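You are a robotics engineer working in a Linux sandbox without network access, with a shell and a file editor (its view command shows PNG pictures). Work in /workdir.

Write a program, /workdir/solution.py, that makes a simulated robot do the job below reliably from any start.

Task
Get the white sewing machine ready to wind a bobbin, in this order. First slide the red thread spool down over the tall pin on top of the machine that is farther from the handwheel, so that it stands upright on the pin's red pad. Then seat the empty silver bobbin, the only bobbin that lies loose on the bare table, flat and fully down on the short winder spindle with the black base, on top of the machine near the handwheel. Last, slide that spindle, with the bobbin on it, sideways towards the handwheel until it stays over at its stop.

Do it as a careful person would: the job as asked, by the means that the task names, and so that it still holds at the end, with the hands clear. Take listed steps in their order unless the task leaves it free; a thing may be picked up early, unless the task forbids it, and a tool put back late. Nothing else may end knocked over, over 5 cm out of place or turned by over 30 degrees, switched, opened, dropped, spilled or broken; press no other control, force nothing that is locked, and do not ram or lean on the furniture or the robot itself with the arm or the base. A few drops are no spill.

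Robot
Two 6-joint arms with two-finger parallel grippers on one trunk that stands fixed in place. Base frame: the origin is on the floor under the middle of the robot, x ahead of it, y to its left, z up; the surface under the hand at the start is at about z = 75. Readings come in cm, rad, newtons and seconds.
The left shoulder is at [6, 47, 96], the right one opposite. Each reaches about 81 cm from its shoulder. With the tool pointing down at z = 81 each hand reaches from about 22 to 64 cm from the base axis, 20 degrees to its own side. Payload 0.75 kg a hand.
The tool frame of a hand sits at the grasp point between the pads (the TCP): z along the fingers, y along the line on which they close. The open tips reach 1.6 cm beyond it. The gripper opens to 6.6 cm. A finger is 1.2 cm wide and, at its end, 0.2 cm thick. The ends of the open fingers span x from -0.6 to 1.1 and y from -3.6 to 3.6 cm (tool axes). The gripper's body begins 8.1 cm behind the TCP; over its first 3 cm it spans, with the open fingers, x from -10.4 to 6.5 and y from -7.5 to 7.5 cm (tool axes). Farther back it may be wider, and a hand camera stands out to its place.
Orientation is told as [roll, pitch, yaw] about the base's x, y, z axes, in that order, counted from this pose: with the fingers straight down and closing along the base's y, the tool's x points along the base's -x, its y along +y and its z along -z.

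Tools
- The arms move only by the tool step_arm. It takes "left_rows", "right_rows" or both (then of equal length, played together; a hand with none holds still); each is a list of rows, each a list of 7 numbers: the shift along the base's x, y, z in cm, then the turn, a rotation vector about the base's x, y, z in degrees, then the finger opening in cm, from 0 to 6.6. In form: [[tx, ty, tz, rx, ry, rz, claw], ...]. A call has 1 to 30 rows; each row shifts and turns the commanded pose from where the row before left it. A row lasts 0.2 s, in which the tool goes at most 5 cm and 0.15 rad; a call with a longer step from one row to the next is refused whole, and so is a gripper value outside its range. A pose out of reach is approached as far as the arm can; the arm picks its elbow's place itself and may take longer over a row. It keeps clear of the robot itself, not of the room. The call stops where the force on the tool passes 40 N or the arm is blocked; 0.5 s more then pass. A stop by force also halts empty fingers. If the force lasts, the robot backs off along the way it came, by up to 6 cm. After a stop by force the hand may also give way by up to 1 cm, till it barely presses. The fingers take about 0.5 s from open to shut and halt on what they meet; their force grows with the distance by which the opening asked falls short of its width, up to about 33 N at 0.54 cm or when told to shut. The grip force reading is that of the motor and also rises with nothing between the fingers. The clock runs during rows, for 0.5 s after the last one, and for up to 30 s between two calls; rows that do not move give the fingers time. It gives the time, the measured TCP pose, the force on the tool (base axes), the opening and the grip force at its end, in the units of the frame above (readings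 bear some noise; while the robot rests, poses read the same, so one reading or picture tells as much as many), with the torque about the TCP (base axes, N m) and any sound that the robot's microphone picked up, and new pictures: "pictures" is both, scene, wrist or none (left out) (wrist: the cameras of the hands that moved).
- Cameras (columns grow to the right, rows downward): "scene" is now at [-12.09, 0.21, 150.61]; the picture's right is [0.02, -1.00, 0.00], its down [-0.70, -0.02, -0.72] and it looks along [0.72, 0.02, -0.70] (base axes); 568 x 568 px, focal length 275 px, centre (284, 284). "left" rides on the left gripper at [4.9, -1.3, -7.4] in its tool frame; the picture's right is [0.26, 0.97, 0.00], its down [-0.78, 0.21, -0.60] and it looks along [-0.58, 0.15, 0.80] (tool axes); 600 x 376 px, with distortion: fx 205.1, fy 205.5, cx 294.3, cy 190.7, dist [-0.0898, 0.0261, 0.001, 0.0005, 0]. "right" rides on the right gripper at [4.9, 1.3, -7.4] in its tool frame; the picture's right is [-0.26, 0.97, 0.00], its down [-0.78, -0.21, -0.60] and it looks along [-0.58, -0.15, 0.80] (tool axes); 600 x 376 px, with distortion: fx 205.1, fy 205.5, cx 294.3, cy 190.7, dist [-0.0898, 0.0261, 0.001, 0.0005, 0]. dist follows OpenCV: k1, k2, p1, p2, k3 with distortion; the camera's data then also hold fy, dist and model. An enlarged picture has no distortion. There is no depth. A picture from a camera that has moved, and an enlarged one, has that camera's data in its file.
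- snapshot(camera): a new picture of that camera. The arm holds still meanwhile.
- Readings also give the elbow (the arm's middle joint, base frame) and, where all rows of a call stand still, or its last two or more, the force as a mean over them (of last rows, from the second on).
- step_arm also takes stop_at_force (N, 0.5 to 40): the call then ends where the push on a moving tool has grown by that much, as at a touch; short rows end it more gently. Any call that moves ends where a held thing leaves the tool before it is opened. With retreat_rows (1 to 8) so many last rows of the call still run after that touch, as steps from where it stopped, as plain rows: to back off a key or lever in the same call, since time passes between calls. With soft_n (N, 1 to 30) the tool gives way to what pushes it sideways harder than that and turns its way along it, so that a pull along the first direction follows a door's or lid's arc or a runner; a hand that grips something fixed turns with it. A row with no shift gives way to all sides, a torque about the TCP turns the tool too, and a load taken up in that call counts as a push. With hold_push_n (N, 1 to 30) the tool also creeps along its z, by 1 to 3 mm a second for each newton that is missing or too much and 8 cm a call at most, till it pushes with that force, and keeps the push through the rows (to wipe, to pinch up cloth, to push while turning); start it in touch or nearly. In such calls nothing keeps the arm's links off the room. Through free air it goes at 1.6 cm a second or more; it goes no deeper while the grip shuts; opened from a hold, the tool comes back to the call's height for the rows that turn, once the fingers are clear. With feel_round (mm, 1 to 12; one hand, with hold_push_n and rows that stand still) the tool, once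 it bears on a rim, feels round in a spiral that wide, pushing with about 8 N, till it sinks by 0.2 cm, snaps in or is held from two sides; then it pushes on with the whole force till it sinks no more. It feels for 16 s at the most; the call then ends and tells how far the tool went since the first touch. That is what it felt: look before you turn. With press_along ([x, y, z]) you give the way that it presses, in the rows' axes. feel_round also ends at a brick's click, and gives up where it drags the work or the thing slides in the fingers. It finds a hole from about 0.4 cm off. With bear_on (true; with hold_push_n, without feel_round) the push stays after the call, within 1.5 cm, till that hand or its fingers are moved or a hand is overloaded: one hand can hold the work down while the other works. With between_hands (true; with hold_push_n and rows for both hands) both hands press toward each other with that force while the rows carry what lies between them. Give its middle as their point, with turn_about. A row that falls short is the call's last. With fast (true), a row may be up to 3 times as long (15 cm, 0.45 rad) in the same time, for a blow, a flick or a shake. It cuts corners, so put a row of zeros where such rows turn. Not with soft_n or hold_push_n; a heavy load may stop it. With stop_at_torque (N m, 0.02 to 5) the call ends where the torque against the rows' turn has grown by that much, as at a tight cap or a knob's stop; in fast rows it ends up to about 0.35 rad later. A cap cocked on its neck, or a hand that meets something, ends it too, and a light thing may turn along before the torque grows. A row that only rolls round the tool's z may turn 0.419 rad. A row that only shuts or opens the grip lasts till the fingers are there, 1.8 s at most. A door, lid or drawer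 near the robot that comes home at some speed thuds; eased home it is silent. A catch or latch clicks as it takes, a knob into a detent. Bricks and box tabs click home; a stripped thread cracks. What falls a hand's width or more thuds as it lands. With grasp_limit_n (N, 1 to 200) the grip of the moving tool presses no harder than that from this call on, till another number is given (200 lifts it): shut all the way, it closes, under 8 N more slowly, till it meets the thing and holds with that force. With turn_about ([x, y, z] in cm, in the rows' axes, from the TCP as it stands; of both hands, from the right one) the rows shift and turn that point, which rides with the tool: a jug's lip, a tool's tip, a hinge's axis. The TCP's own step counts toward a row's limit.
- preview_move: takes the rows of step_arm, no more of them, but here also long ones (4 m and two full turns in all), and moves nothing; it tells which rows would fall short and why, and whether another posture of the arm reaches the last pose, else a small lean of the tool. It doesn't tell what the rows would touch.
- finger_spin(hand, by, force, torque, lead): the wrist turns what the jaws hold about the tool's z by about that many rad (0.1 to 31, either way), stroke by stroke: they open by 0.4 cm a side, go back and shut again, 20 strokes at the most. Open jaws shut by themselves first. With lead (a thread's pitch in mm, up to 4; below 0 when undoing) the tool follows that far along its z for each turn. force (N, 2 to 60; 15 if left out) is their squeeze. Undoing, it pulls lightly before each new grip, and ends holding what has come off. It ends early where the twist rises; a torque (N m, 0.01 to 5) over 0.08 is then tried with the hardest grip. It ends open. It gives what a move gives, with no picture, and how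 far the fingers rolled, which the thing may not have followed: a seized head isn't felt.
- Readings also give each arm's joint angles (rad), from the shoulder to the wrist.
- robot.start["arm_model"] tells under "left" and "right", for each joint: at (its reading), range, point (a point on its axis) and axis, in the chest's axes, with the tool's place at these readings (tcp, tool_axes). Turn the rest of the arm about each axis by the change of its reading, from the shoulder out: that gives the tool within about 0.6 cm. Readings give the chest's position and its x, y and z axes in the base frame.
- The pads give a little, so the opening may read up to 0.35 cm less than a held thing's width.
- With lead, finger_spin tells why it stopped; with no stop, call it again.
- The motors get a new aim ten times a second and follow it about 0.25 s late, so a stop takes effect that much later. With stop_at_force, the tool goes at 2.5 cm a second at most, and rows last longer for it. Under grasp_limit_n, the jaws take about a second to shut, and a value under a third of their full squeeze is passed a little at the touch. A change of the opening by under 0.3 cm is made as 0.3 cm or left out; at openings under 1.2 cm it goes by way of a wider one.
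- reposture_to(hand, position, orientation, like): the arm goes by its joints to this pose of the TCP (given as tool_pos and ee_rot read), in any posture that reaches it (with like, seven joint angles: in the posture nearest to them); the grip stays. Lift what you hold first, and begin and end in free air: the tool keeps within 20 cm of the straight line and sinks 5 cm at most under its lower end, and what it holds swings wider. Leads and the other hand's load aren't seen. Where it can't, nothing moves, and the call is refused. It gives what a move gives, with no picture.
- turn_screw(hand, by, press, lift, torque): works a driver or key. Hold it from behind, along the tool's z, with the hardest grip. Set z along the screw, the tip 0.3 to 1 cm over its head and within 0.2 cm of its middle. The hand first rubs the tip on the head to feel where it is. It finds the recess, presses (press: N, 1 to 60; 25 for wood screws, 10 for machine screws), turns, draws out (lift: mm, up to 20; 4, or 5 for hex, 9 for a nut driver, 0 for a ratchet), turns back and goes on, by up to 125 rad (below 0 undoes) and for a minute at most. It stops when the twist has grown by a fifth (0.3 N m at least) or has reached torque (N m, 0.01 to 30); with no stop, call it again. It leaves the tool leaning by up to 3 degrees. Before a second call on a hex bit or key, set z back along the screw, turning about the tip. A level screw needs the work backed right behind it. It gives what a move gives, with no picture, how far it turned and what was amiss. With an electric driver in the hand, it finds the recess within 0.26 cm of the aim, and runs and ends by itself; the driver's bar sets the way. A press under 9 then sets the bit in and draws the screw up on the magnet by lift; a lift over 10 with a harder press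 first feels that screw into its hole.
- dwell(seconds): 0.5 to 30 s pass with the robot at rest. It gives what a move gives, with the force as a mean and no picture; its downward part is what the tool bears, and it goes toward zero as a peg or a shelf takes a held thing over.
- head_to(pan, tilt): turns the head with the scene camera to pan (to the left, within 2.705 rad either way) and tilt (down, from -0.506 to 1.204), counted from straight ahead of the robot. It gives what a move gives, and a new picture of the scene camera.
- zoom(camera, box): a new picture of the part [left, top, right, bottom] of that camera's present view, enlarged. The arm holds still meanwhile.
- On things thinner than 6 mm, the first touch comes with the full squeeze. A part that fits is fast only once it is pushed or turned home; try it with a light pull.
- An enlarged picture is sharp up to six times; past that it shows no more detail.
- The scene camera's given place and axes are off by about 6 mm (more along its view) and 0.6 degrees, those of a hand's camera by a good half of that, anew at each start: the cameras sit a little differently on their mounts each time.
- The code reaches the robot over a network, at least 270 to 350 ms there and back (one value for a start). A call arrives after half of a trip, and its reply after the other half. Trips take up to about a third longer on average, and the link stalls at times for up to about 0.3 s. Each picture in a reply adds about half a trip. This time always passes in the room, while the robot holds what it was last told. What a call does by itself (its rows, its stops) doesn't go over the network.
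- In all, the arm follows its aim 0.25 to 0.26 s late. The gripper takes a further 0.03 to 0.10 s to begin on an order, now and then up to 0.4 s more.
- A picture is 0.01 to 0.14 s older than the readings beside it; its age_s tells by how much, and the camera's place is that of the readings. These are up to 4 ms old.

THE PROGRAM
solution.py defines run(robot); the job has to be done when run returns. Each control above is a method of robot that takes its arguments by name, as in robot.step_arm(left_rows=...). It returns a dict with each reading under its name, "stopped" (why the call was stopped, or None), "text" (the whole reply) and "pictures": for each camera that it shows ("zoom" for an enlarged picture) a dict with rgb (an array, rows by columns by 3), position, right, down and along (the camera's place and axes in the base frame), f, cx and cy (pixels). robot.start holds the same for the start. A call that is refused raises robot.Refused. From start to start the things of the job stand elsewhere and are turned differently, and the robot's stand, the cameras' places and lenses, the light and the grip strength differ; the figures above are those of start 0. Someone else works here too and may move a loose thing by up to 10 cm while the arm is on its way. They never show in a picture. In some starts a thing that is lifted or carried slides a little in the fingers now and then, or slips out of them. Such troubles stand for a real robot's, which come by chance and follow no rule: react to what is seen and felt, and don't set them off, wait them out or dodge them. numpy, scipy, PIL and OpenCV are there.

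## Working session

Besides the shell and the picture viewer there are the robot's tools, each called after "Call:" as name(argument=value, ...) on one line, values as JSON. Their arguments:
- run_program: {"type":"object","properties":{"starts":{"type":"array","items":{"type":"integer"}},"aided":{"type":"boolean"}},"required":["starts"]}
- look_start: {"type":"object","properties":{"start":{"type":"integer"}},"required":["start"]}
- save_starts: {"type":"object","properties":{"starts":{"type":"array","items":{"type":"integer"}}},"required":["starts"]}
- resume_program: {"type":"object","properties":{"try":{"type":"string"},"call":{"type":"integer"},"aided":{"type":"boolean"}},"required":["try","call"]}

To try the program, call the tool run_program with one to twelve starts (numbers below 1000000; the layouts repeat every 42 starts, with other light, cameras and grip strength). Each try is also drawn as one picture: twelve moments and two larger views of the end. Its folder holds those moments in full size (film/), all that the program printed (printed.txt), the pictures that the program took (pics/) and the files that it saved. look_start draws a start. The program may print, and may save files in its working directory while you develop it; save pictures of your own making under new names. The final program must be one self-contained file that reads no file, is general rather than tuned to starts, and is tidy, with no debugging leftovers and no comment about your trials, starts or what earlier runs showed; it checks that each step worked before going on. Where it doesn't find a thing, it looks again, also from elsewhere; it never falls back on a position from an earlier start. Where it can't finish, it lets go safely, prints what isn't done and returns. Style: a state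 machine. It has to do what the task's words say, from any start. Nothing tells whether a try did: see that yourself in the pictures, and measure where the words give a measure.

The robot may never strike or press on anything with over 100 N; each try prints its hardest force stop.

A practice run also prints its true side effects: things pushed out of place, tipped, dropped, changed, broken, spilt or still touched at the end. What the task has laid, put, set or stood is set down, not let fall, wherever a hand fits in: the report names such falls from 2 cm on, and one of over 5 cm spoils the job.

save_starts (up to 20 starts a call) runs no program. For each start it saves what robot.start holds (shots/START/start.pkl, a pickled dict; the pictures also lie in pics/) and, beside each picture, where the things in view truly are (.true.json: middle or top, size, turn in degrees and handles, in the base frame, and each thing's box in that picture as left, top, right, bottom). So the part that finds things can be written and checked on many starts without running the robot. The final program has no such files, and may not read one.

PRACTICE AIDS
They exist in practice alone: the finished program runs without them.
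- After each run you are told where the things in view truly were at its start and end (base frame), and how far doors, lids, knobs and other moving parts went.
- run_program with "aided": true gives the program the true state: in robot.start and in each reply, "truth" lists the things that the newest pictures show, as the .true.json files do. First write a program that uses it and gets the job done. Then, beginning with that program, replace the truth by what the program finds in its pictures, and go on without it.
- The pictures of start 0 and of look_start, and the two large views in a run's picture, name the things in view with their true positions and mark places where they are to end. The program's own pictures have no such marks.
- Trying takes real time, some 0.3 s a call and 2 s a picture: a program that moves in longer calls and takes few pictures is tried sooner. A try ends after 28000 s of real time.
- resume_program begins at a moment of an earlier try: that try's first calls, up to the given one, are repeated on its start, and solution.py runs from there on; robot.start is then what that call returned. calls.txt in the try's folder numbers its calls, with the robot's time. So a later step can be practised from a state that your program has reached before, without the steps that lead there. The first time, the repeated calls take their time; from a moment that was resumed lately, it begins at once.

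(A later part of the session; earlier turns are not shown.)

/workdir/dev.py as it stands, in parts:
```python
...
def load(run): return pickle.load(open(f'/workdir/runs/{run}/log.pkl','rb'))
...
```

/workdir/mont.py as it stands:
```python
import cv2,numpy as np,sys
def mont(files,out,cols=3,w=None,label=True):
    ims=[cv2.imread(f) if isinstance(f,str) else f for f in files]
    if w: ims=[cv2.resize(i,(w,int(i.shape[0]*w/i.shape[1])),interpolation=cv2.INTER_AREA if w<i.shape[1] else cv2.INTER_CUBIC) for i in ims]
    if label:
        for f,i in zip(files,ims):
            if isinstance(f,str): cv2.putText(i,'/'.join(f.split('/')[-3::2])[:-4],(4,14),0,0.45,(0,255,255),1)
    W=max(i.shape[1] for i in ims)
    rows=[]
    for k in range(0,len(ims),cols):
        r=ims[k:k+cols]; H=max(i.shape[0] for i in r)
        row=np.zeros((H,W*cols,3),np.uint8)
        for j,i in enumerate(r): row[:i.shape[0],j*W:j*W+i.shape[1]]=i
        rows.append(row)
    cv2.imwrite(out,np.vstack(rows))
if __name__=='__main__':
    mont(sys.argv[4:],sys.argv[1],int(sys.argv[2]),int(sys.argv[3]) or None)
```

Call:
run_program(starts=[259,268,273,276,280,291,283,277,288,281,282,252], aided=true)

```text
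start 259: the program ran to its end; ended at 284 s after 158 calls; force stops 0; side effects: none; picture: runs/033_start259/film.png
truly, at the start (base frame, cm): thread spool middle [30.9, 33.2, 77.4], turned -13.0 degrees; left spool pin top [55.1, 8.2, 104.6], turned -90.0 degrees; empty bobbin middle [36.6, -10.1, 75.6], turned -159.0 degrees; winder bobbin seat top [53.3, -0.4, 104.9], turned -90.0 degrees; tension dial middle [50.3, 26.4, 99.0], turned to 60.0 degrees (shut 0.0, open 160.0); carrying handle middle [49.6, 12.5, 105.0], turned to -0.0 degrees (shut 0.0, open 90.0); tailors chalk middle [38.3, -45.0, 75.3], turned -90.0 degrees; thread spool middle [46.0, 46.0, 77.4], turned -90.0 degrees
truly, at the end (base frame, cm): thread spool middle [55.0, 8.1, 107.0], turned -137.0 degrees; left spool pin top [55.1, 8.2, 104.6], turned -90.0 degrees; empty bobbin middle [53.3, -1.2, 105.5], turned -175.0 degrees; winder bobbin seat top [53.3, -1.2, 104.9], turned -90.0 degrees; bobbin winder middle [53.3, -1.2, 104.6], slid to 0.8 (shut 0.0, open 0.8); tension dial middle [50.3, 26.4, 99.0], turned to 60.0 degrees (shut 0.0, open 160.0)
truly, parts that move: tension dial turns from 0 (shut) to 160 (open) degrees: 60 at the start, 60 to 60 on the way, 60 at the end; carrying handle turns from 0 (shut) to 90 (open) degrees: -0 at the start, -0 to -0 on the way, -0 at the end; bobbin winder slides from 0 (shut) to 8 (open) mm: 0 at the start, 0 to 8 on the way, 8 at the end; pattern dial turns from 0 (shut) to 280 (open) degrees: 0 at the start, 0 to 0 on the way, 0 at the end; reverse lever slides from 0 (shut) to 11 (open) mm: -0 at the start, -0 to -0 on the way, -0 at the end; length dial turns from 0 (shut) to 220 (open) degrees: 110 at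 the start, 110 to 110 on the way, 110 at the end; power switch turns from -12 (shut) to 12 (open) degrees: -12 at the start, -12 to -12 on the way, -12 at the end; handwheel turns from 0 (shut) to 360 (open) degrees: -0 at the start, -0.7 to -0 on the way, -0.7 at the end
   ! 152 step_arm {'heard': 'click'}
The machine is ready to wind a bobbin.
surv0 insp6 find7 appr9 gras11 carr24 thre29 lowe45 rele55 insp59 find61 appr63 gras65 carr80 thre84 lowe117 rele123 insp127 appr130 gras131 slid147 rele152 insp156

start 268: the program ran to its end; ended at 335 s after 200 calls; force stops 0; side effects: none; picture: runs/033_start268/film.png
truly, at the start (base frame, cm): thread spool middle [30.6, 43.4, 77.4], turned 130.0 degrees; left spool pin top [55.1, 18.2, 104.6], turned -90.0 degrees; empty bobbin middle [41.9, -4.8, 75.6], turned -125.0 degrees; winder bobbin seat top [53.3, 9.6, 104.9], turned -90.0 degrees; tension dial middle [50.3, 36.4, 99.0], turned to 60.0 degrees (shut 0.0, open 160.0); carrying handle middle [49.6, 22.5, 105.0], turned to -0.0 degrees (shut 0.0, open 90.0); extension table middle [52.0, 34.5, 79.9], turned -90.0 degrees; thread spool middle [46.0, 56.0, 77.4], turned -90.0 degrees; tailors chalk middle [38.3, -35.0, 75.3], turned -90.0 degrees; length dial middle [47.9, 10.7, 99.3], turned to 110.0 degrees (shut 0.0, open 220.0); sewing machine middle [52.0, 23.0, 92.4], turned -90.0 degrees
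truly, at the end (base frame, cm): thread spool middle [55.1, 18.3, 107.0], turned -2.0 degrees; left spool pin top [55.1, 18.2, 104.6], turned -90.0 degrees; empty bobbin middle [53.3, 8.8, 105.5], turned -147.0 degrees; winder bobbin seat top [53.3, 8.8, 104.9], turned -90.0 degrees; bobbin winder middle [53.3, 8.8, 104.6], slid to 0.8 (shut 0.0, open 0.8); tension dial middle [50.3, 36.4, 99.0], turned to 60.0 degrees (shut 0.0, open 160.0); carrying handle middle [49.6, 22.5, 105.0], turned to -0.0 degrees (shut 0.0, open 90.0)
truly, parts that move: tension dial turns from 0 (shut) to 160 (open) degrees: 60 at the start, 60 to 60 on the way, 60 at the end; carrying handle turns from 0 (shut) to 90 (open) degrees: -0 at the start, -0 to -0 on the way, -0 at the end; length dial turns from 0 (shut) to 220 (open) degrees: 110 at the start, 110 to 110 on the way, 110 at the end; take-up lever slides from -50 (shut) to 30 (open) mm: -0 at the start, -0 to -0 on the way, -0 at the end; bobbin winder slides from 0 (shut) to 8 (open) mm: 0 at the start, 0 to 8 on the way, 8 at the end; needle bar slides from -17 (shut) to 17 (open) mm: 6.3 at the start, 6.3 to 6.3 on the way, 6.3 at the end; needle bar carrier slides from -3 (shut) to 3 (open) mm: 0 at the start, 0 to 0 on the way, 0 at the end; pattern dial turns from 0 (shut) to 280 (open) degrees: 0 at the start, 0 to 0 on the way, 0 at the end
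thread: the bobbin missed its post
   ! 193 step_arm {'heard': 'click'}
The machine is ready to wind a bobbin.
surv0 insp5 find6 appr8 gras9 carr22 thre27 lowe44 rele56 insp60 find62 appr64 gras66 carr77 thre81 reco119 carr121 thre125 lowe160 rele166 insp170 appr172 gras173 slid188 rele194 insp198

start 273: the program ran to its end; ended at 272 s after 149 calls; force stops 0; side effects: none; picture: runs/033_start273/film.png
truly, at the start (base frame, cm): thread spool middle [48.4, -14.8, 77.4], turned 158.0 degrees; left spool pin top [44.8, -54.4, 104.6], turned -135.0 degrees; empty bobbin middle [22.3, -68.7, 75.6], turned 105.0 degrees; winder bobbin seat top [37.4, -59.2, 104.9], turned -135.0 degrees; carrying handle middle [43.9, -47.4, 105.0], turned to -0.0 degrees (shut 0.0, open 90.0); length dial middle [34.4, -54.6, 99.3], turned to 110.0 degrees (shut 0.0, open 220.0); tension dial middle [54.2, -38.1, 99.0], turned to 60.0 degrees (shut 0.0, open 160.0); handwheel middle [32.7, -63.9, 99.0], turned to -0.0 degrees (shut 0.0, open 360.0); pattern dial middle [33.5, -53.7, 90.0], turned to 0.0 degrees (shut 0.0, open 280.0); sewing machine middle [46.0, -48.8, 92.4], turned -135.0 degrees; reverse lever middle [33.7, -53.9, 85.3], slid to -0.0 (shut 0.0, open 1.1)
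truly, at the end (base frame, cm): thread spool middle [44.8, -54.3, 107.0], turned 113.0 degrees; left spool pin top [44.8, -54.4, 104.6], turned -135.0 degrees; empty bobbin middle [36.8, -59.7, 105.5], turned 83.0 degrees; winder bobbin seat top [36.8, -59.7, 104.9], turned -135.0 degrees; bobbin winder middle [36.8, -59.7, 104.6], slid to 0.8 (shut 0.0, open 0.8); winder spindle middle [36.8, -59.7, 105.3], turned to 10.7 degrees (shut 0.0, open 360.0); length dial middle [34.4, -54.6, 99.3], turned to 110.0 degrees (shut 0.0, open 220.0); carrying handle middle [43.9, -47.4, 105.0], turned to -0.0 degrees (shut 0.0, open 90.0); handwheel middle [32.7, -63.9, 99.0], turned to -0.6 degrees (shut 0.0, open 360.0); pattern dial middle [33.5, -53.7, 90.0], turned to 0.0 degrees (shut 0.0, open 280.0); sewing machine middle [46.0, -48.8, 92.4], turned -135.0 degrees; reverse lever middle [33.7, -53.9, 85.2], slid to -0.0 (shut 0.0, open 1.1); tension dial middle [54.2, -38.1, 99.0], turned to 60.0 degrees (shut 0.0, open 160.0)
truly, parts that move: carrying handle turns from 0 (shut) to 90 (open) degrees: -0 at the start, -0 to -0 on the way, -0 at the end; length dial turns from 0 (shut) to 220 (open) degrees: 110 at the start, 110 to 110 on the way, 110 at the end; tension dial turns from 0 (shut) to 160 (open) degrees: 60 at the start, 60 to 60 on the way, 60 at the end; handwheel turns from 0 (shut) to 360 (open) degrees: -0 at the start, -0.6 to -0 on the way, -0.6 at the end; pattern dial turns from 0 (shut) to 280 (open) degrees: 0 at the start, 0 to 0 on the way, 0 at the end; reverse lever slides from 0 (shut) to 11 (open) mm: -0 at the start, -0 to -0 on the way, -0 at the end; bobbin winder slides from 0 (shut) to 8 (open) mm: 0 at the start, 0 to 8 on the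 way, 8 at the end; winder spindle turns from 0 (shut) to 360 (open) degrees: -0 at the start, -0.1 to 11.6 on the way, 10.7 at the end
   ! 142 step_arm {'heard': 'click'}
The machine is ready to wind a bobbin.
surv0 insp5 find6 appr8 gras9 carr24 thre28 lowe43 rele53 insp57 find59 appr61 gras62 carr76 thre80 lowe107 rele114 insp118 appr120 gras121 slid137 rele143 insp147

start 276: the program ran to its end; ended at 348 s after 179 calls; force stops 0; side effects: none; picture: runs/033_start276/film.png
truly, at the start (base frame, cm): thread spool middle [42.8, 20.8, 77.4], turned -132.0 degrees; left spool pin top [60.1, 3.2, 104.6], turned -90.0 degrees; empty bobbin middle [40.5, -18.1, 75.6], turned -156.0 degrees; winder bobbin seat top [58.3, -5.4, 104.9], turned -90.0 degrees; tailors chalk middle [43.3, -50.0, 75.3], turned -90.0 degrees; thread spool middle [51.0, 41.0, 77.4], turned -90.0 degrees; lint brush middle [35.0, 65.1, 75.3], turned -90.0 degrees
truly, at the end (base frame, cm): thread spool middle [60.0, 3.2, 107.0], turned 134.0 degrees; left spool pin top [60.1, 3.2, 104.6], turned -90.0 degrees; empty bobbin middle [58.3, -6.2, 105.5], turned 167.0 degrees; winder bobbin seat top [58.3, -6.2, 104.9], turned -90.0 degrees; bobbin winder middle [58.3, -6.2, 104.6], slid to 0.8 (shut 0.0, open 0.8)
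truly, parts that move: bobbin winder slides from 0 (shut) to 8 (open) mm: 0 at the start, 0 to 8 on the way, 8 at the end; needle bar slides from -17 (shut) to 17 (open) mm: 6.3 at the start, 6.3 to 6.3 on the way, 6.3 at the end; feed dogs slides from -4 (shut) to 4 (open) mm: -0 at the start, -0 to -0 on the way, -0 at the end; presser bar slides from -2 (shut) to 11 (open) mm: 6.4 at the start, 6.4 to 6.4 on the way, 6.4 at the end; reverse lever slides from 0 (shut) to 11 (open) mm: -0 at the start, -0 to -0 on the way, -0 at the end; pattern dial turns from 0 (shut) to 280 (open) degrees: 0 at the start, 0 to 0 on the way, 0 at the end; carrying handle turns from 0 (shut) to 90 (open) degrees: -0 at the start, -0 to -0 on the way, -0 at the end; length dial turns from 0 (shut) to 220 (open) degrees: 110 at the start, 110 to 110 on the way, 110 at the end
   ! 88 step_arm {'heard': 'thud'}
carry: the right arm was held up: stopped in row 18 (right hand): the held thing left the tool; the commanded pose is now the measured one
   ! 173 step_arm {'heard': 'click'}
The machine is ready to wind a bobbin.
surv0 insp5 find6 appr8 gras10 carr24 thre28 lowe50 rele59 insp63 find65 appr67 gras68 carr86 reco88 insp89 find91 appr93 gras94 carr105 thre109 lowe142 rele147 insp151 appr153 gras154 slid168 rele173 insp177

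start 280: the program ran to its end; ended at 288 s after 157 calls; force stops 0; side effects: none; picture: runs/033_start280/film.png
truly, at the start (base frame, cm): thread spool middle [57.3, -13.2, 77.4], turned -176.0 degrees; left spool pin top [51.8, -40.2, 104.6], turned -135.0 degrees; empty bobbin middle [26.9, -40.7, 75.6], turned -96.0 degrees; winder bobbin seat top [44.5, -45.0, 104.9], turned -135.0 degrees; bobbin winder middle [44.5, -45.0, 104.6], slid to 0.0 (shut 0.0, open 0.8); winder spindle middle [44.5, -45.0, 105.3], turned to -0.0 degrees (shut 0.0, open 360.0); length dial middle [41.4, -40.4, 99.3], turned to 110.0 degrees (shut 0.0, open 220.0); carrying handle middle [51.0, -33.3, 105.0], turned to -0.0 degrees (shut 0.0, open 90.0); handwheel middle [39.8, -49.7, 99.0], turned to -0.0 degrees (shut 0.0, open 360.0); pattern dial middle [40.6, -39.6, 90.0], turned to 0.0 degrees (shut 0.0, open 280.0); reverse lever middle [40.7, -39.7, 85.3], slid to -0.0 (shut 0.0, open 1.1); sewing machine middle [53.0, -34.6, 92.4], turned -135.0 degrees; tension dial middle [61.3, -24.0, 99.0], turned to 60.0 degrees (shut 0.0, open 160.0)
truly, at the end (base frame, cm): thread spool middle [51.8, -40.2, 107.0], turned 136.0 degrees; left spool pin top [51.8, -40.2, 104.6], turned -135.0 degrees; empty bobbin middle [43.9, -45.6, 105.5], turned 40.0 degrees; winder bobbin seat top [43.9, -45.6, 104.9], turned -135.0 degrees; bobbin winder middle [43.9, -45.6, 104.6], slid to 0.8 (shut 0.0, open 0.8); winder spindle middle [43.9, -45.6, 105.3], turned to 16.0 degrees (shut 0.0, open 360.0); handwheel middle [39.8, -49.7, 99.0], turned to -0.6 degrees (shut 0.0, open 360.0); length dial middle [41.4, -40.4, 99.3], turned to 110.0 degrees (shut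 0.0, open 220.0); carrying handle middle [51.0, -33.3, 105.0], turned to -0.0 degrees (shut 0.0, open 90.0); pattern dial middle [40.6, -39.6, 90.0], turned to 0.0 degrees (shut 0.0, open 280.0); reverse lever middle [40.7, -39.7, 85.2], slid to -0.0 (shut 0.0, open 1.1); sewing machine middle [53.0, -34.6, 92.4], turned -135.0 degrees; power switch middle [38.3, -47.3, 79.7], turned to -12.0 degrees (shut -12.0, open 12.0); sewing machine cord middle [45.3, -60.8, 80.3]
truly, parts that move: bobbin winder slides from 0 (shut) to 8 (open) mm: 0 at the start, 0 to 8 on the way, 8 at the end; winder spindle turns from 0 (shut) to 360 (open) degrees: -0 at the start, -2.5 to 16.1 on the way, 16 at the end; length dial turns from 0 (shut) to 220 (open) degrees: 110 at the start, 110 to 110 on the way, 110 at the end; carrying handle turns from 0 (shut) to 90 (open) degrees: -0 at the start, -0 to -0 on the way, -0 at the end; handwheel turns from 0 (shut) to 360 (open) degrees: -0 at the start, -0.6 to -0 on the way, -0.6 at the end; pattern dial turns from 0 (shut) to 280 (open) degrees: 0 at the start, 0 to 0 on the way, 0 at the end; reverse lever slides from 0 (shut) to 11 (open) mm: -0 at the start, -0 to -0 on the way, -0 at the end; tension dial turns from 0 (shut) to 160 (open) degrees: 60 at the start, 60 to 60 on the way, 60 at the end
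   ! 151 step_arm {'heard': 'click'}
The machine is ready to wind a bobbin.
surv0 insp5 find6 appr8 gras10 carr29 thre33 lowe50 rele60 insp64 find66 appr68 gras70 carr87 thre92 lowe119 rele126 insp130 appr132 gras133 slid145 rele151 insp155

start 291: the program ran to its end; ended at 267 s after 192 calls; force stops 0; side effects: empty bobbin is still touched; picture: runs/033_start291/film.png
truly, at the start (base frame, cm): thread spool middle [36.0, 35.8, 77.4], turned -72.0 degrees; left spool pin top [60.1, 13.2, 104.6], turned -90.0 degrees; empty bobbin middle [51.9, -10.6, 75.6], turned -90.0 degrees; winder bobbin seat top [58.3, 4.6, 104.9], turned -90.0 degrees; tension dial middle [55.3, 31.4, 99.0], turned to 60.0 degrees (shut 0.0, open 160.0); carrying handle middle [54.6, 17.5, 105.0], turned to -0.0 degrees (shut 0.0, open 90.0); tailors chalk middle [43.3, -40.0, 75.3], turned -90.0 degrees; thread spool middle [51.0, 51.0, 77.4], turned -90.0 degrees
truly, at the end (base frame, cm): thread spool middle [60.1, 13.2, 107.0], turned 179.0 degrees; left spool pin top [60.1, 13.2, 104.6], turned -90.0 degrees; empty bobbin middle [52.1, -10.3, 83.2], turned -90.0 degrees; winder bobbin seat top [58.3, 4.6, 104.9], turned -90.0 degrees; power switch middle [55.5, -1.4, 79.7], turned to -12.0 degrees (shut -12.0, open 12.0); reverse lever middle [51.9, 5.7, 85.2], slid to -0.0 (shut 0.0, open 1.1); pattern dial middle [51.7, 5.7, 90.0], turned to 0.0 degrees (shut 0.0, open 280.0); handwheel middle [58.3, -2.1, 99.0], turned to -0.2 degrees (shut 0.0, open 360.0); sewing machine cord middle [70.1, -6.0, 80.3]; length dial middle [52.9, 5.7, 99.3], turned to 110.0 degrees (shut 0.0, open 220.0); button middle [59.0, -30.5, 75.2], turned -30.0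 degrees; pedal lead middle [74.2, -6.5, 76.6]; sewing machine middle [57.0, 18.0, 92.4], turned -90.0 degrees; speed pedal middle [75.4, -19.7, 77.9], turned to -0.0 degrees (shut 0.0, open 8.0); button middle [65.0, -31.5, 75.2], turned -90.0 degrees; thimble middle [76.0, -3.5, 76.1], turned -90.0 degrees
truly, parts that move: tension dial turns from 0 (shut) to 160 (open) degrees: 60 at the start, 60 to 60 on the way, 60 at the end; carrying handle turns from 0 (shut) to 90 (open) degrees: -0 at the start, -0 to -0 on the way, -0 at the end; bobbin winder slides from 0 (shut) to 8 (open) mm: 0 at the start, 0 to 0 on the way, 0 at the end; pattern dial turns from 0 (shut) to 280 (open) degrees: 0 at the start, 0 to 0 on the way, 0 at the end; reverse lever slides from 0 (shut) to 11 (open) mm: -0 at the start, -0 to -0 on the way, -0 at the end; length dial turns from 0 (shut) to 220 (open) degrees: 110 at the start, 110 to 110 on the way, 110 at the end; power switch turns from -12 (shut) to 12 (open) degrees: -12 at the start, -12 to -12 on the way, -12 at the end; handwheel turns from 0 (shut) to 360 (open) degrees: -0 at the start, -0.2 to -0 on the way, -0.2 at the end
set_down: the bobbin can't be set down there
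set_down: the bobbin can't be set down there
set_down: the bobbin can't be set down there
set_down: the bobbin can't be set down there
set_down: the bobbin can't be set down there
set_down: the bobbin can't be set down there
set_down: the bobbin can't be set down there
set_down: the bobbin can't be set down there
set_down: the bobbin can't be set down there
set_down: the bobbin can't be set down there
set_down: the bobbin can't be set down there
set_down: the bobbin can't be set down there
set_down: the bobbin can't be set down there
set_down: the bobbin can't be set down there
set_down: the bobbin can't be set down there
set_down: the bobbin can't be set down there
set_down: the bobbin can't be set down there
set_down: the bobbin can't be set down there
set_down: the bobbin can't be set down there
set_down: the bobbin can't be set down there
set_down: the bobbin can't be set down there
set_down: the bobbin can't be set down there
set_down: the bobbin can't be set down there
set_down: the bobbin can't be set down there
set_down: the bobbin can't be set down there
set_down: the bobbin can't be set down there
set_down: the bobbin can't be set down there
set_down: the bobbin can't be set down there
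set_down: the bobbin can't be set down there
set_down: the bobbin can't be set down there
set_down: the bobbin can't be set down there
set_down: the bobbin can't be set down there
set_down: the bobbin can't be set down there
set_down: the bobbin can't be set down there
set_down: the bobbin can't be set down there
set_down: the bobbin can't be set down there
set_down: the bobbin can't be set down there
set_down: the bobbin can't be set down there
Not done: the bobbin on the winder; the winder over at its stop
_112 reco114 set_115 reco117 set_118 reco120 set_121 reco123 set_124 reco126 set_127 reco129 set_130 reco132 set_133 reco135 set_136 reco138 set_139 reco141 set_142 reco144 set_145 reco147 set_148 reco150 set_151 reco153 set_154 reco156 set_157 reco159 set_160 reco162 set_163 reco165 set_166 reco168 set_169 reco171 set_172 reco174 set_175 reco177 set_178 reco180 set_181 reco183 set_184 reco186 set_187 reco189 set_190

start 283: the program ran to its end; ended at 295 s after 161 calls; force stops 0; side effects: none; picture: runs/033_start283/film.png
truly, at the start (base frame, cm): thread spool middle [31.3, 46.1, 77.4], turned -171.0 degrees; left spool pin top [50.1, 13.2, 104.6], turned -90.0 degrees; empty bobbin middle [30.6, -7.3, 75.6], turned -2.0 degrees; winder bobbin seat top [48.3, 4.6, 104.9], turned -90.0 degrees; tension dial middle [45.3, 31.4, 99.0], turned to 60.0 degrees (shut 0.0, open 160.0); carrying handle middle [44.6, 17.5, 105.0], turned to -0.0 degrees (shut 0.0, open 90.0); thread spool middle [41.0, 51.0, 77.4], turned -90.0 degrees; tailors chalk middle [33.3, -40.0, 75.3], turned -90.0 degrees; extension table middle [47.0, 29.5, 79.9], turned -90.0 degrees
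truly, at the end (base frame, cm): thread spool middle [50.0, 13.2, 107.0], turned 52.0 degrees; left spool pin top [50.1, 13.2, 104.6], turned -90.0 degrees; empty bobbin middle [48.3, 3.8, 105.5], turned -71.0 degrees; winder bobbin seat top [48.3, 3.8, 104.9], turned -90.0 degrees; bobbin winder middle [48.3, 3.8, 104.6], slid to 0.8 (shut 0.0, open 0.8); tension dial middle [45.3, 31.4, 99.0], turned to 60.0 degrees (shut 0.0, open 160.0); carrying handle middle [44.6, 17.5, 105.0], turned to -0.0 degrees (shut 0.0, open 90.0); thread spool middle [41.0, 51.0, 77.4], turned -90.0 degrees
truly, parts that move: tension dial turns from 0 (shut) to 160 (open) degrees: 60 at the start, 60 to 60 on the way, 60 at the end; carrying handle turns from 0 (shut) to 90 (open) degrees: -0 at the start, -0 to -0 on the way, -0 at the end; needle bar slides from -17 (shut) to 17 (open) mm: 6.3 at the start, 6.3 to 6.3 on the way, 6.3 at the end; bobbin winder slides from 0 (shut) to 8 (open) mm: 0 at the start, 0 to 8 on the way, 8 at the end; take-up lever slides from -50 (shut) to 30 (open) mm: -0 at the start, -0.1 to -0 on the way, -0.1 at the end; needle bar carrier slides from -3 (shut) to 3 (open) mm: 0 at the start, 0 to 0 on the way, 0 at the end; presser bar slides from -2 (shut) to 11 (open) mm: 6.4 at the start, 6.4 to 6.4 on the way, 6.4 at the end; pattern dial turns from 0 (shut) to 280 (open) degrees: 0 at the start, 0 to 0 on the way, 0 at the end
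carry: the red spool has shifted in the hand
   ! 155 step_arm {'heard': 'click'}
The machine is ready to wind a bobbin.
surv0 insp7 find8 appr11 gras13 carr30 reco34 carr35 thre39 lowe56 rele66 insp70 find72 appr74 gras76 carr91 thre95 lowe126 rele131 insp135 appr137 gras138 slid148 rele155 insp159

start 277: the program ran to its end; ended at 276 s after 150 calls; force stops 0; side effects: none; picture: runs/033_start277/film.png
truly, at the start (base frame, cm): thread spool middle [21.4, 15.1, 77.4], turned 93.0 degrees; left spool pin top [45.1, -6.8, 104.6], turned -90.0 degrees; empty bobbin middle [36.3, -30.2, 75.6], turned -24.0 degrees; winder bobbin seat top [43.3, -15.4, 104.9], turned -90.0 degrees; handwheel middle [43.3, -22.1, 99.0], turned to -0.0 degrees (shut 0.0, open 360.0); length dial middle [37.9, -14.3, 99.3], turned to 110.0 degrees (shut 0.0, open 220.0); stubby screwdriver middle [28.0, 55.0, 76.6], turned -90.0 degrees; tension dial middle [40.3, 11.4, 99.0], turned to 60.0 degrees (shut 0.0, open 160.0); thread spool middle [36.0, 31.0, 77.4], turned -90.0 degrees; pattern dial middle [36.7, -14.3, 90.0], turned to 0.0 degrees (shut 0.0, open 280.0); lint brush middle [20.0, 55.1, 75.3], turned -90.0 degrees; tailors chalk middle [28.3, -60.0, 75.3], turned -90.0 degrees; button middle [44.0, -50.5, 75.2], turned -30.0 degrees; button middle [46.5, -56.5, 75.2], turned -60.0 degrees
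truly, at the end (base frame, cm): thread spool middle [45.0, -6.7, 107.0], turned -178.0 degrees; left spool pin top [45.1, -6.8, 104.6], turned -90.0 degrees; empty bobbin middle [43.3, -16.2, 105.5], turned -73.0 degrees; winder bobbin seat top [43.3, -16.2, 104.9], turned -90.0 degrees; bobbin winder middle [43.3, -16.2, 104.6], slid to 0.8 (shut 0.0, open 0.8); handwheel middle [43.3, -22.1, 99.0], turned to -0.6 degrees (shut 0.0, open 360.0); winder spindle middle [43.3, -16.2, 105.3], turned to -13.4 degrees (shut 0.0, open 360.0); length dial middle [37.9, -14.3, 99.3], turned to 110.0 degrees (shut 0.0, open 220.0); stubby screwdriver middle [28.0, 55.0, 76.6], turned -90.0 degrees
truly, parts that move: handwheel turns from 0 (shut) to 360 (open) degrees: -0 at the start, -0.6 to -0 on the way, -0.6 at the end; length dial turns from 0 (shut) to 220 (open) degrees: 110 at the start, 110 to 110 on the way, 110 at the end; tension dial turns from 0 (shut) to 160 (open) degrees: 60 at the start, 60 to 60 on the way, 60 at the end; pattern dial turns from 0 (shut) to 280 (open) degrees: 0 at the start, 0 to 0 on the way, 0 at the end; bobbin winder slides from 0 (shut) to 8 (open) mm: 0 at the start, 0 to 8 on the way, 8 at the end; winder spindle turns from 0 (shut) to 360 (open) degrees: -0 at the start, -15.3 to -0 on the way, -13.4 at the end; feed dogs slides from -4 (shut) to 4 (open) mm: -0 at the start, -0 to -0 on the way, -0 at the end; presser bar slides from -2 (shut) to 11 (open) mm: 6.4 at the start, 6.4 to 6.4 on the way, 6.4 at the end
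   ! 144 step_arm {'heard': 'click'}
The machine is ready to wind a bobbin.
surv0 insp5 find6 appr8 gras10 carr22 thre27 lowe44 rele53 insp57 find60 appr62 gras63 carr79 thre84 lowe111 rele116 insp120 appr122 gras123 slid137 rele144 insp148

start 288: the program ran to its end; ended at 305 s after 155 calls; force stops 0; side effects: none; picture: runs/033_start288/film.png
truly, at the start (base frame, cm): thread spool middle [20.7, 31.5, 77.4], turned 114.0 degrees; left spool pin top [45.1, 8.2, 104.6], turned -90.0 degrees; empty bobbin middle [33.4, -13.2, 75.6], turned 44.0 degrees; winder bobbin seat top [43.3, -0.4, 104.9], turned -90.0 degrees; tension dial middle [40.3, 26.4, 99.0], turned to 60.0 degrees (shut 0.0, open 160.0); take-up lever middle [39.6, 23.9, 98.6], slid to -0.0 (shut -5.0, open 3.0); carrying handle middle [39.6, 12.5, 105.0], turned to -0.0 degrees (shut 0.0, open 90.0); thread spool middle [36.0, 46.0, 77.4], turned -90.0 degrees; tailors chalk middle [28.3, -45.0, 75.3], turned -90.0 degrees; hemmer foot middle [41.5, 23.9, 83.3], turned -98.0 degrees; extension table middle [42.0, 24.5, 79.9], turned -90.0 degrees; button middle [46.5, -41.5, 75.2], turned -60.0 degrees; button middle [44.0, -35.5, 75.2], turned -30.0 degrees
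truly, at the end (base frame, cm): thread spool middle [45.1, 8.3, 107.0], turned -135.0 degrees; left spool pin top [45.1, 8.2, 104.6], turned -90.0 degrees; empty bobbin middle [43.3, -1.2, 105.5], turned -30.0 degrees; winder bobbin seat top [43.3, -1.2, 104.9], turned -90.0 degrees; bobbin winder middle [43.3, -1.2, 104.6], slid to 0.8 (shut 0.0, open 0.8); tension dial middle [40.3, 26.4, 99.0], turned to 60.0 degrees (shut 0.0, open 160.0); take-up lever middle [39.6, 23.9, 98.6], slid to -0.01 (shut -5.0, open 3.0); carrying handle middle [39.6, 12.5, 105.0], turned to -0.0 degrees (shut 0.0, open 90.0); thread spool middle [36.0, 46.0, 77.4], turned -90.0 degrees
truly, parts that move: tension dial turns from 0 (shut) to 160 (open) degrees: 60 at the start, 60 to 60 on the way, 60 at the end; take-up lever slides from -50 (shut) to 30 (open) mm: -0 at the start, -0.1 to -0 on the way, -0.1 at the end; carrying handle turns from 0 (shut) to 90 (open) degrees: -0 at the start, -0 to -0 on the way, -0 at the end; bobbin winder slides from 0 (shut) to 8 (open) mm: 0 at the start, 0 to 8 on the way, 8 at the end; needle bar slides from -17 (shut) to 17 (open) mm: 6.3 at the start, 6.3 to 6.3 on the way, 6.3 at the end; presser bar slides from -2 (shut) to 11 (open) mm: 6.4 at the start, 6.4 to 6.4 on the way, 6.4 at the end; feed dogs slides from -4 (shut) to 4 (open) mm: -0 at the start, -0 to -0 on the way, -0 at the end; length dial turns from 0 (shut) to 220 (open) degrees: 110 at the start, 110 to 110 on the way, 110 at the end
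   ! 120 step_arm {'heard': 'click'}
   ! 149 step_arm {'heard': 'click'}
The machine is ready to wind a bobbin.
surv0 insp5 find6 appr11 gras13 carr25 thre30 lowe48 rele58 insp62 find64 appr66 gras67 carr83 thre88 lowe113 rele118 insp122 appr124 gras125 slid144 rele149 insp153

start 281: the program ran to its end; ended at 287 s after 159 calls; force stops 0; side effects: none; picture: runs/033_start281/film.png
truly, at the start (base frame, cm): thread spool middle [52.9, 41.9, 77.4], turned 123.0 degrees; left spool pin top [55.1, 8.2, 104.6], turned -90.0 degrees; empty bobbin middle [46.5, -11.1, 75.6], turned 71.0 degrees; winder bobbin seat top [53.3, -0.4, 104.9], turned -90.0 degrees; carrying handle middle [49.6, 12.5, 105.0], turned to -0.0 degrees (shut 0.0, open 90.0); tailors chalk middle [38.3, -45.0, 75.3], turned -90.0 degrees; thread spool middle [46.0, 46.0, 77.4], turned -90.0 degrees
truly, at the end (base frame, cm): thread spool middle [55.0, 8.2, 107.0], turned -156.0 degrees; left spool pin top [55.1, 8.2, 104.6], turned -90.0 degrees; empty bobbin middle [53.3, -1.2, 105.5], turned 19.0 degrees; winder bobbin seat top [53.3, -1.2, 104.9], turned -90.0 degrees; bobbin winder middle [53.3, -1.2, 104.6], slid to 0.8 (shut 0.0, open 0.8)
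truly, parts that move: carrying handle turns from 0 (shut) to 90 (open) degrees: -0 at the start, -0 to -0 on the way, -0 at the end; bobbin winder slides from 0 (shut) to 8 (open) mm: 0 at the start, 0 to 8 on the way, 8 at the end; tension dial turns from 0 (shut) to 160 (open) degrees: 60 at the start, 60 to 60 on the way, 60 at the end; take-up lever slides from -50 (shut) to 30 (open) mm: -0 at the start, -0.1 to -0 on the way, -0.1 at the end; needle threader lever slides from 0 (shut) to 22 (open) mm: -0 at the start, -0 to -0 on the way, -0 at the end; needle bar carrier slides from -3 (shut) to 3 (open) mm: 0 at the start, 0 to 0 on the way, 0 at the end; presser bar slides from -2 (shut) to 11 (open) mm: 6.4 at the start, 6.4 to 6.4 on the way, 6.4 at the end; needle bar slides from -17 (shut) to 17 (open) mm: 6.3 at the start, 6.3 to 6.3 on the way, 6.3 at the end
   ! 152 step_arm {'heard': 'click'}
The machine is ready to wind a bobbin.
surv0 insp5 find6 appr8 gras9 carr22 thre27 lowe54 rele63 insp67 find69 appr71 gras72 carr84 thre88 lowe119 rele125 insp129 appr131 gras132 slid147 rele153 insp157

start 282: the program ran to its end; ended at 269 s after 141 calls; force stops 1, the hardest at 40 N; side effects: none; picture: runs/033_start282/film.png
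truly, at the start (base frame, cm): thread spool middle [46.1, 34.6, 77.4], turned 98.0 degrees; left spool pin top [60.1, 3.2, 104.6], turned -90.0 degrees; empty bobbin middle [42.8, -22.6, 75.6], turned -160.0 degrees; winder bobbin seat top [58.3, -5.4, 104.9], turned -90.0 degrees; tension dial middle [55.3, 21.4, 99.0], turned to 60.0 degrees (shut 0.0, open 160.0); tailors chalk middle [43.3, -50.0, 75.3], turned -90.0 degrees; thread spool middle [51.0, 41.0, 77.4], turned -90.0 degrees; lint brush middle [35.0, 65.1, 75.3], turned -90.0 degrees
truly, at the end (base frame, cm): thread spool middle [60.0, 3.2, 107.0], turned 30.0 degrees; left spool pin top [60.1, 3.2, 104.6], turned -90.0 degrees; empty bobbin middle [58.3, -6.2, 105.5], turned 124.0 degrees; winder bobbin seat top [58.3, -6.2, 104.9], turned -90.0 degrees; bobbin winder middle [58.3, -6.2, 104.6], slid to 0.8 (shut 0.0, open 0.8)
truly, parts that move: tension dial turns from 0 (shut) to 160 (open) degrees: 60 at the start, 60 to 60 on the way, 60 at the end; bobbin winder slides from 0 (shut) to 8 (open) mm: 0 at the start, 0 to 8 on the way, 8 at the end; needle threader lever slides from 0 (shut) to 22 (open) mm: -0 at the start, -0 to -0 on the way, -0 at the end; needle bar carrier slides from -3 (shut) to 3 (open) mm: 0 at the start, 0 to 0 on the way, 0 at the end; needle bar slides from -17 (shut) to 17 (open) mm: 6.3 at the start, 6.3 to 6.3 on the way, 6.3 at the end; feed dogs slides from -4 (shut) to 4 (open) mm: -0 at the start, -0 to -0 on the way, -0 at the end; presser bar slides from -2 (shut) to 11 (open) mm: 6.4 at the start, 6.4 to 6.4 on the way, 6.4 at the end; carrying handle turns from 0 (shut) to 90 (open) degrees: -0 at the start, -0 to -0 on the way, -0 at the end
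   ! 135 step_arm {'heard': 'click'}
release: the right arm was held up: stopped in row 5 (right hand): the force on the tool passed its limit at 40 N (the readings are from after the stop); the commanded pose is now the measured one
The machine is ready to wind a bobbin.
surv0 insp5 find6 appr8 gras9 carr26 thre31 lowe46 rele56 insp60 find62 appr64 gras65 carr82 thre86 lowe102 rele107 insp111 appr113 gras114 slid131 rele136 reco139 insp139

start 252: the program ran to its end; ended at 390 s after 204 calls; force stops 0; side effects: none; picture: runs/033_start252/film.png
truly, at the start (base frame, cm): thread spool middle [31.1, 18.2, 77.4], turned 136.0 degrees; left spool pin top [45.1, -1.8, 104.6], turned -90.0 degrees; empty bobbin middle [27.2, -23.7, 75.6], turned 99.0 degrees; winder bobbin seat top [43.3, -10.4, 104.9], turned -90.0 degrees; tension dial middle [40.3, 16.4, 99.0], turned to 60.0 degrees (shut 0.0, open 160.0); handwheel middle [43.3, -17.1, 99.0], turned to -0.0 degrees (shut 0.0, open 360.0); thread spool middle [36.0, 36.0, 77.4], turned -90.0 degrees; tailors chalk middle [28.3, -55.0, 75.3], turned -90.0 degrees; length dial middle [37.9, -9.3, 99.3], turned to 110.0 degrees (shut 0.0, open 220.0); stubby screwdriver middle [28.0, 60.0, 76.6], turned -90.0 degrees; button middle [44.0, -45.5, 75.2], turned -30.0 degrees; lint brush middle [20.0, 60.1, 75.3], turned -90.0 degrees; button middle [46.5, -51.5, 75.2], turned -60.0 degrees
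truly, at the end (base frame, cm): thread spool middle [45.0, -1.8, 107.0], turned 52.0 degrees; left spool pin top [45.1, -1.8, 104.6], turned -90.0 degrees; empty bobbin middle [43.3, -11.2, 105.5], turned 21.0 degrees; winder bobbin seat top [43.3, -11.2, 104.9], turned -90.0 degrees; bobbin winder middle [43.3, -11.2, 104.6], slid to 0.8 (shut 0.0, open 0.8); tension dial middle [40.3, 16.4, 99.0], turned to 60.0 degrees (shut 0.0, open 160.0); handwheel middle [43.3, -17.1, 99.0], turned to -0.7 degrees (shut 0.0, open 360.0); stubby screwdriver middle [28.0, 60.0, 76.6], turned -90.0 degrees; winder spindle middle [43.3, -11.2, 105.3], turned to 10.7 degrees (shut 0.0, open 360.0)
truly, parts that move: tension dial turns from 0 (shut) to 160 (open) degrees: 60 at the start, 60 to 60 on the way, 60 at the end; handwheel turns from 0 (shut) to 360 (open) degrees: -0 at the start, -0.7 to -0 on the way, -0.7 at the end; length dial turns from 0 (shut) to 220 (open) degrees: 110 at the start, 110 to 110 on the way, 110 at the end; bobbin winder slides from 0 (shut) to 8 (open) mm: 0 at the start, 0 to 8 on the way, 8 at the end; needle bar slides from -17 (shut) to 17 (open) mm: 6.3 at the start, 6.3 to 6.3 on the way, 6.3 at the end; presser bar slides from -2 (shut) to 11 (open) mm: 6.4 at the start, 6.4 to 6.4 on the way, 6.4 at the end; feed dogs slides from -4 (shut) to 4 (open) mm: -0 at the start, -0 to -0 on the way, -0 at the end; carrying handle turns from 0 (shut) to 90 (open) degrees: -0 at the start, -0 to -0 on the way, -0 at the end
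carry: the red spool has shifted in the hand
carry: the bobbin has shifted in the hand
   ! 198 step_arm {'heard': 'click'}
The machine is ready to wind a bobbin.
surv0 insp5 find6 appr8 gras9 carr24 reco28 carr29 set_30 rele39 insp43 find46 appr48 gras49 carr67 thre72 lowe93 rele101 insp105 find107 appr109 gras110 carr125 reco129 carr130 thre134 lowe167 rele172 insp176 appr178 gras179 slid194 rele198 insp202
```

```bash
cd /workdir && python3 - <<'E'
from dev import *
L=load('033_start291')
print(' '.join(f'{e[2][:4]}{e[0]}' for e in L['events'][:22]))
for k in range(58,90):
    name,kw,rep=L['log'][k]
    side='left' if 'left_rows' in kw else 'right'
    print(k,name,kw.get('camera',''),rep.get(side+'_tool_pos',''),rep.get(side+'_ee_rot',''),rep.get(side+'_finger_gap',''),[ (t.get('centre'),t.get('tilt')) for t in rep.get('truth') or [] if t['name'] in('empty bobbin',)])
for v in L['views']:
    if 58<v['call']<90 and v['fits']:
        f=max(v['fits'],key=lambda f:f['quality']); print(v['call'],round(f['quality'],2),f['pose'][:3,3],f['pose'][:3,2])
E
```

```text
surv0 insp6 find7 appr9 gras11 carr24 thre28 lowe41 rele50 insp54 find56 appr58 gras61 set_79 reco81 set_82 reco84 set_85 reco87 set_88 reco90 set_91
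58 zoom scene    [([51.9, -10.6, 75.6], 0)]
59 step_arm  [45.43, -11.28, 86.61] [-0.012, -0.944, 0.0] 3.81 [([51.9, -10.6, 75.6], 0)]
60 step_arm  [45.42, -11.26, 86.59] [-0.012, -0.944, 0.0] 3.81 [([51.9, -10.6, 75.6], 0)]
61 zoom right    [([51.9, -10.6, 75.6], 0)]
62 zoom right    [([51.9, -10.6, 75.6], 0)]
63 step_arm  [47.94, -10.91, 79.2] [0.031, -0.906, -0.018] 3.81 [([51.9, -10.6, 75.6], 0)]
64 step_arm  [48.24, -10.67, 79.57] [0.049, -0.91, -0.04] 3.81 [([51.9, -10.6, 75.6], 0)]
65 zoom right    [([51.9, -10.6, 75.6], 0)]
66 step_arm  [50.33, -11.02, 76.94] [0.042, -0.909, -0.037] 3.81 [([51.9, -10.6, 75.6], 0)]
67 step_arm  [50.31, -10.95, 76.93] [0.043, -0.908, -0.035] 3.81 [([51.9, -10.6, 75.6], 0)]
68 step_arm  [50.23, -10.78, 76.99] [0.042, -0.902, -0.03] 3.81 [([51.9, -10.6, 75.6], 0)]
69 zoom right    [([51.9, -10.6, 75.6], 0)]
70 step_arm  [50.39, -10.69, 76.87] [0.056, -0.913, -0.042] 3.81 [([51.9, -10.6, 75.6], 0)]
71 step_arm  [50.46, -10.79, 76.38] [0.043, -0.903, -0.037] 3.81 [([51.9, -10.6, 75.6], 0)]
72 step_arm  [50.55, -10.92, 76.41] [0.033, -0.904, -0.028] 3.81 [([51.9, -10.6, 75.6], 0)]
73 step_arm  [50.59, -10.89, 76.54] [0.046, -0.909, -0.037] 3.81 [([51.9, -10.6, 75.6], 0)]
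74 step_arm  [50.57, -10.79, 76.68] [0.051, -0.908, -0.038] 3.81 [([51.9, -10.6, 75.6], 0)]
75 zoom right    [([51.9, -10.6, 75.6], 0)]
76 step_arm  [50.53, -10.85, 76.74] [0.045, -0.906, -0.037] 1.95 [([51.9, -10.7, 75.6], 0)]
77 zoom right    [([51.9, -10.6, 75.6], 0)]
78 step_arm  [50.76, -10.4, 83.23] [0.066, -0.913, -0.045] 1.95 [([52.0, -10.3, 82.1], 0)]
79 zoom right    [([52.0, -10.3, 82.1], 0)]
80 zoom scene    [([52.0, -10.3, 82.1], 0)]
81 step_arm  [50.74, -10.43, 83.27] [0.066, -0.913, -0.045] 1.95 [([52.0, -10.3, 82.1], 0)]
82 zoom right    [([52.0, -10.3, 82.1], 0)]
83 zoom scene    [([52.0, -10.3, 82.1], 0)]
84 step_arm  [50.73, -10.46, 83.32] [0.066, -0.913, -0.045] 1.95 [([52.0, -10.3, 82.2], 0)]
85 zoom right    [([52.0, -10.3, 82.2], 0)]
86 zoom scene    [([52.0, -10.3, 82.2], 0)]
87 step_arm  [50.73, -10.48, 83.37] [0.066, -0.915, -0.047] 1.95 [([52.0, -10.3, 82.2], 1)]
88 zoom right    [([52.0, -10.3, 82.2], 1)]
89 zoom scene    [([52.0, -10.4, 82.2], 1)]
62 0.86 [ 50.956 -10.445  75.001] [ 0.038 -0.028  0.999]
63 0.88 [ 51.457 -10.796  75.173] [-0.007  0.     1.   ]
66 0.85 [ 51.254 -10.827  75.162] [ 0.002 -0.001  1.   ]
70 0.92 [ 51.258 -10.81   75.189] [0.001 0.001 1.   ]
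76 0.92 [ 51.257 -10.792  75.211] [-0.001 -0.     1.   ]
78 0.9 [ 51.211 -10.854  75.248] [0.001 0.004 1.   ]
80 0.92 [ 51.451 -10.38   81.745] [-0.008 -0.009  1.   ]
83 0.92 [ 51.426 -10.41   81.787] [-0.008 -0.009  1.   ]
86 0.93 [ 51.421 -10.44   81.836] [-0.008 -0.009  1.   ]
89 0.92 [ 51.42  -10.462  81.888] [-0.01  -0.009  1.   ]
```

```bash
cd /workdir && python3 - <<'E'
from dev import *
for run,a,b in (('033_start282',126,141),('033_start288',112,124)):
  L=load(run)
  for k in range(a,b):
    name,kw,rep=L['log'][k]
    side='left' if 'left_rows' in kw else 'right'
    rows=np.array(kw.get(side+'_rows',[[0]*7]))
    print(k,name,len(rows),rows[:,:3].sum(0).round(2),rep.get(side+'_tool_pos',''),rep.get(side+'_finger_gap',''),rep.get(side+'_force',''),rep.get('heard',''),np.round(rep.get(side+'_joint angles',0),2),[ (t.get('centre')) for t in rep.get('truth') or [] if t['name'] in('empty bobbin',)])
E
```

```text
126 step_arm 5 [-0.04  0.    0.41] [58.39, -6.58, 107.04] 3.77 [14.6, 6.3, -1.1]  [ 0.48  0.63  0.    0.93  0.86  0.89 -1.06] [[58.3, -5.4, 105.5]]
127 step_arm 5 [ 0.07 -0.26  0.08] [58.35, -6.59, 107.26] 3.77 [26.9, 13.6, 5.0]  [ 0.48  0.62  0.    0.94  0.87  0.88 -1.08] [[58.3, -5.4, 105.5]]
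128 zoom 1 [0 0 0]     0 [[58.3, -5.4, 105.5]]
129 step_arm 3 [0. 0. 0.] [58.39, -6.63, 107.35] 1.9 [19.0, 10.7, 0.6]  [ 0.48  0.62  0.    0.94  0.87  0.88 -1.08] [[58.3, -5.5, 105.5]]
130 zoom 1 [0 0 0]     0 [[58.3, -5.5, 105.5]]
131 step_arm 4 [ 0.   -0.15  0.  ] [58.38, -6.66, 107.38] 1.9 [0.7, 3.2, -2.5]  [ 0.48  0.62  0.    0.94  0.87  0.88 -1.08] [[58.3, -5.5, 105.5]]
132 step_arm 4 [ 0.   -0.15 -0.01] [58.39, -6.74, 107.39] 1.9 [13.3, 8.0, -0.4]  [ 0.48  0.62  0.    0.94  0.87  0.89 -1.08] [[58.3, -5.6, 105.5]]
133 step_arm 4 [ 0.   -0.15 -0.02] [58.41, -6.95, 107.39] 1.9 [25.9, 15.2, 3.0]  [ 0.47  0.62  0.    0.95  0.88  0.89 -1.09] [[58.3, -5.8, 105.5]]
134 step_arm 4 [-0.01 -0.15 -0.02] [58.45, -7.31, 107.39] 1.9 [21.8, 10.1, 2.8] click [ 0.46  0.61  0.    0.95  0.88  0.9  -1.09] [[58.3, -6.2, 105.5]]
135 step_arm 4 [-0.02 -0.15 -0.02] [58.37, -7.4, 107.41] 1.9 [-5.8, 1.2, -5.0]  [ 0.46  0.61  0.    0.95  0.88  0.9  -1.09] [[58.3, -6.2, 105.5]]
136 step_arm 4 [-0.31  0.54 -0.81] [58.35, -7.39, 107.43] 1.9 [-6.7, -0.4, -2.3]  [ 0.46  0.61  0.    0.95  0.87  0.91 -1.08] [[58.3, -6.2, 105.5]]
137 step_arm 3 [0. 0. 0.] [58.03, -7.1, 107.41] 2.91 [8.5, 5.2, 1.1]  [ 0.47  0.61  0.    0.95  0.87  0.91 -1.08] [[58.3, -6.2, 105.5]]
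138 step_arm 8 [-0.94 -2.46  2.67] [57.46, -8.4, 108.13] 2.91 [-20.3, -10.7, -4.7]  [ 0.45  0.57  0.    0.99  0.88  0.94 -1.09] [[58.3, -6.2, 105.5]]
139 step_arm 25 [-29.46 -42.6   11.87] [28.39, -50.62, 120.84] 2.91 [7.5, 0.2, 9.1]  [-0.28 -0.65  0.    1.72  0.14  1.56 -0.26] [[58.3, -6.2, 105.5]]
140 zoom 1 [0 0 0]     0 [[58.3, -6.2, 105.5]]
112 step_arm 4 [-0.05  0.04 -0.2 ] [43.19, -0.8, 107.46] 1.86 [10.3, 9.2, 6.3]  [ 0.73  0.45  0.    1.08  0.59  1.08 -0.73] [[43.3, -0.4, 106.5]]
113 zoom 1 [0 0 0]     0 [[43.3, -0.4, 106.5]]
114 step_arm 16 [-0.44 -0.03  0.45] [42.97, -0.71, 106.44] 1.86 [15.5, 12.9, 1.7]  [ 0.75  0.41  0.    1.17  0.54  0.97 -0.79] [[43.3, -0.4, 105.5]]
115 zoom 1 [0 0 0]     0 [[43.3, -0.4, 105.5]]
116 step_arm 6 [ 0.12 -0.23 -0.45] [42.91, -0.81, 106.42] 1.86 [20.3, 18.0, 6.7]  [ 0.75  0.4   0.    1.2   0.56  0.94 -0.82] [[43.3, -0.5, 105.5]]
117 step_arm 6 [ 0.24  0.19 -1.96] [42.92, -0.83, 106.42] 1.86 [11.9, 11.9, 12.3]  [ 0.75  0.39  0.    1.22  0.58  0.93 -0.83] [[43.3, -0.5, 105.5]]
118 step_arm 4 [0.07 0.1  0.8 ] [42.91, -0.95, 106.45] 1.86 [3.5, 2.1, 3.1]  [ 0.75  0.39  0.    1.21  0.57  0.94 -0.83] [[43.3, -0.7, 105.5]]
119 step_arm 3 [0. 0. 0.] [42.92, -0.95, 106.45] 2.96 [-1.5, -2.0, -1.1] click [ 0.75  0.39  0.    1.21  0.57  0.94 -0.83] [[43.3, -0.4, 105.5]]
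120 step_arm 8 [-0.53 -2.5   3.79] [42.59, -2.87, 108.23] 2.96 [8.1, 7.6, -3.1]  [ 0.72  0.35  0.    1.21  0.56  1.01 -0.82] [[43.3, -0.4, 105.5]]
121 step_arm 10 [-0.34 -2.16  5.14] [42.41, -5.0, 113.31] 2.96 [1.4, 3.3, -7.2]  [ 0.69  0.31  0.    1.1   0.54  1.16 -0.76] [[43.3, -0.4, 105.5]]
122 step_arm 25 [-13.94 -45.45   4.14] [28.35, -51.01, 119.92] 2.96 [7.5, -2.5, 5.6]  [-0.32 -0.65  0.    1.74  0.16  1.56 -0.28] [[43.3, -0.4, 105.5]]
123 zoom 1 [0 0 0]     0 [[43.3, -0.4, 105.5]]
```

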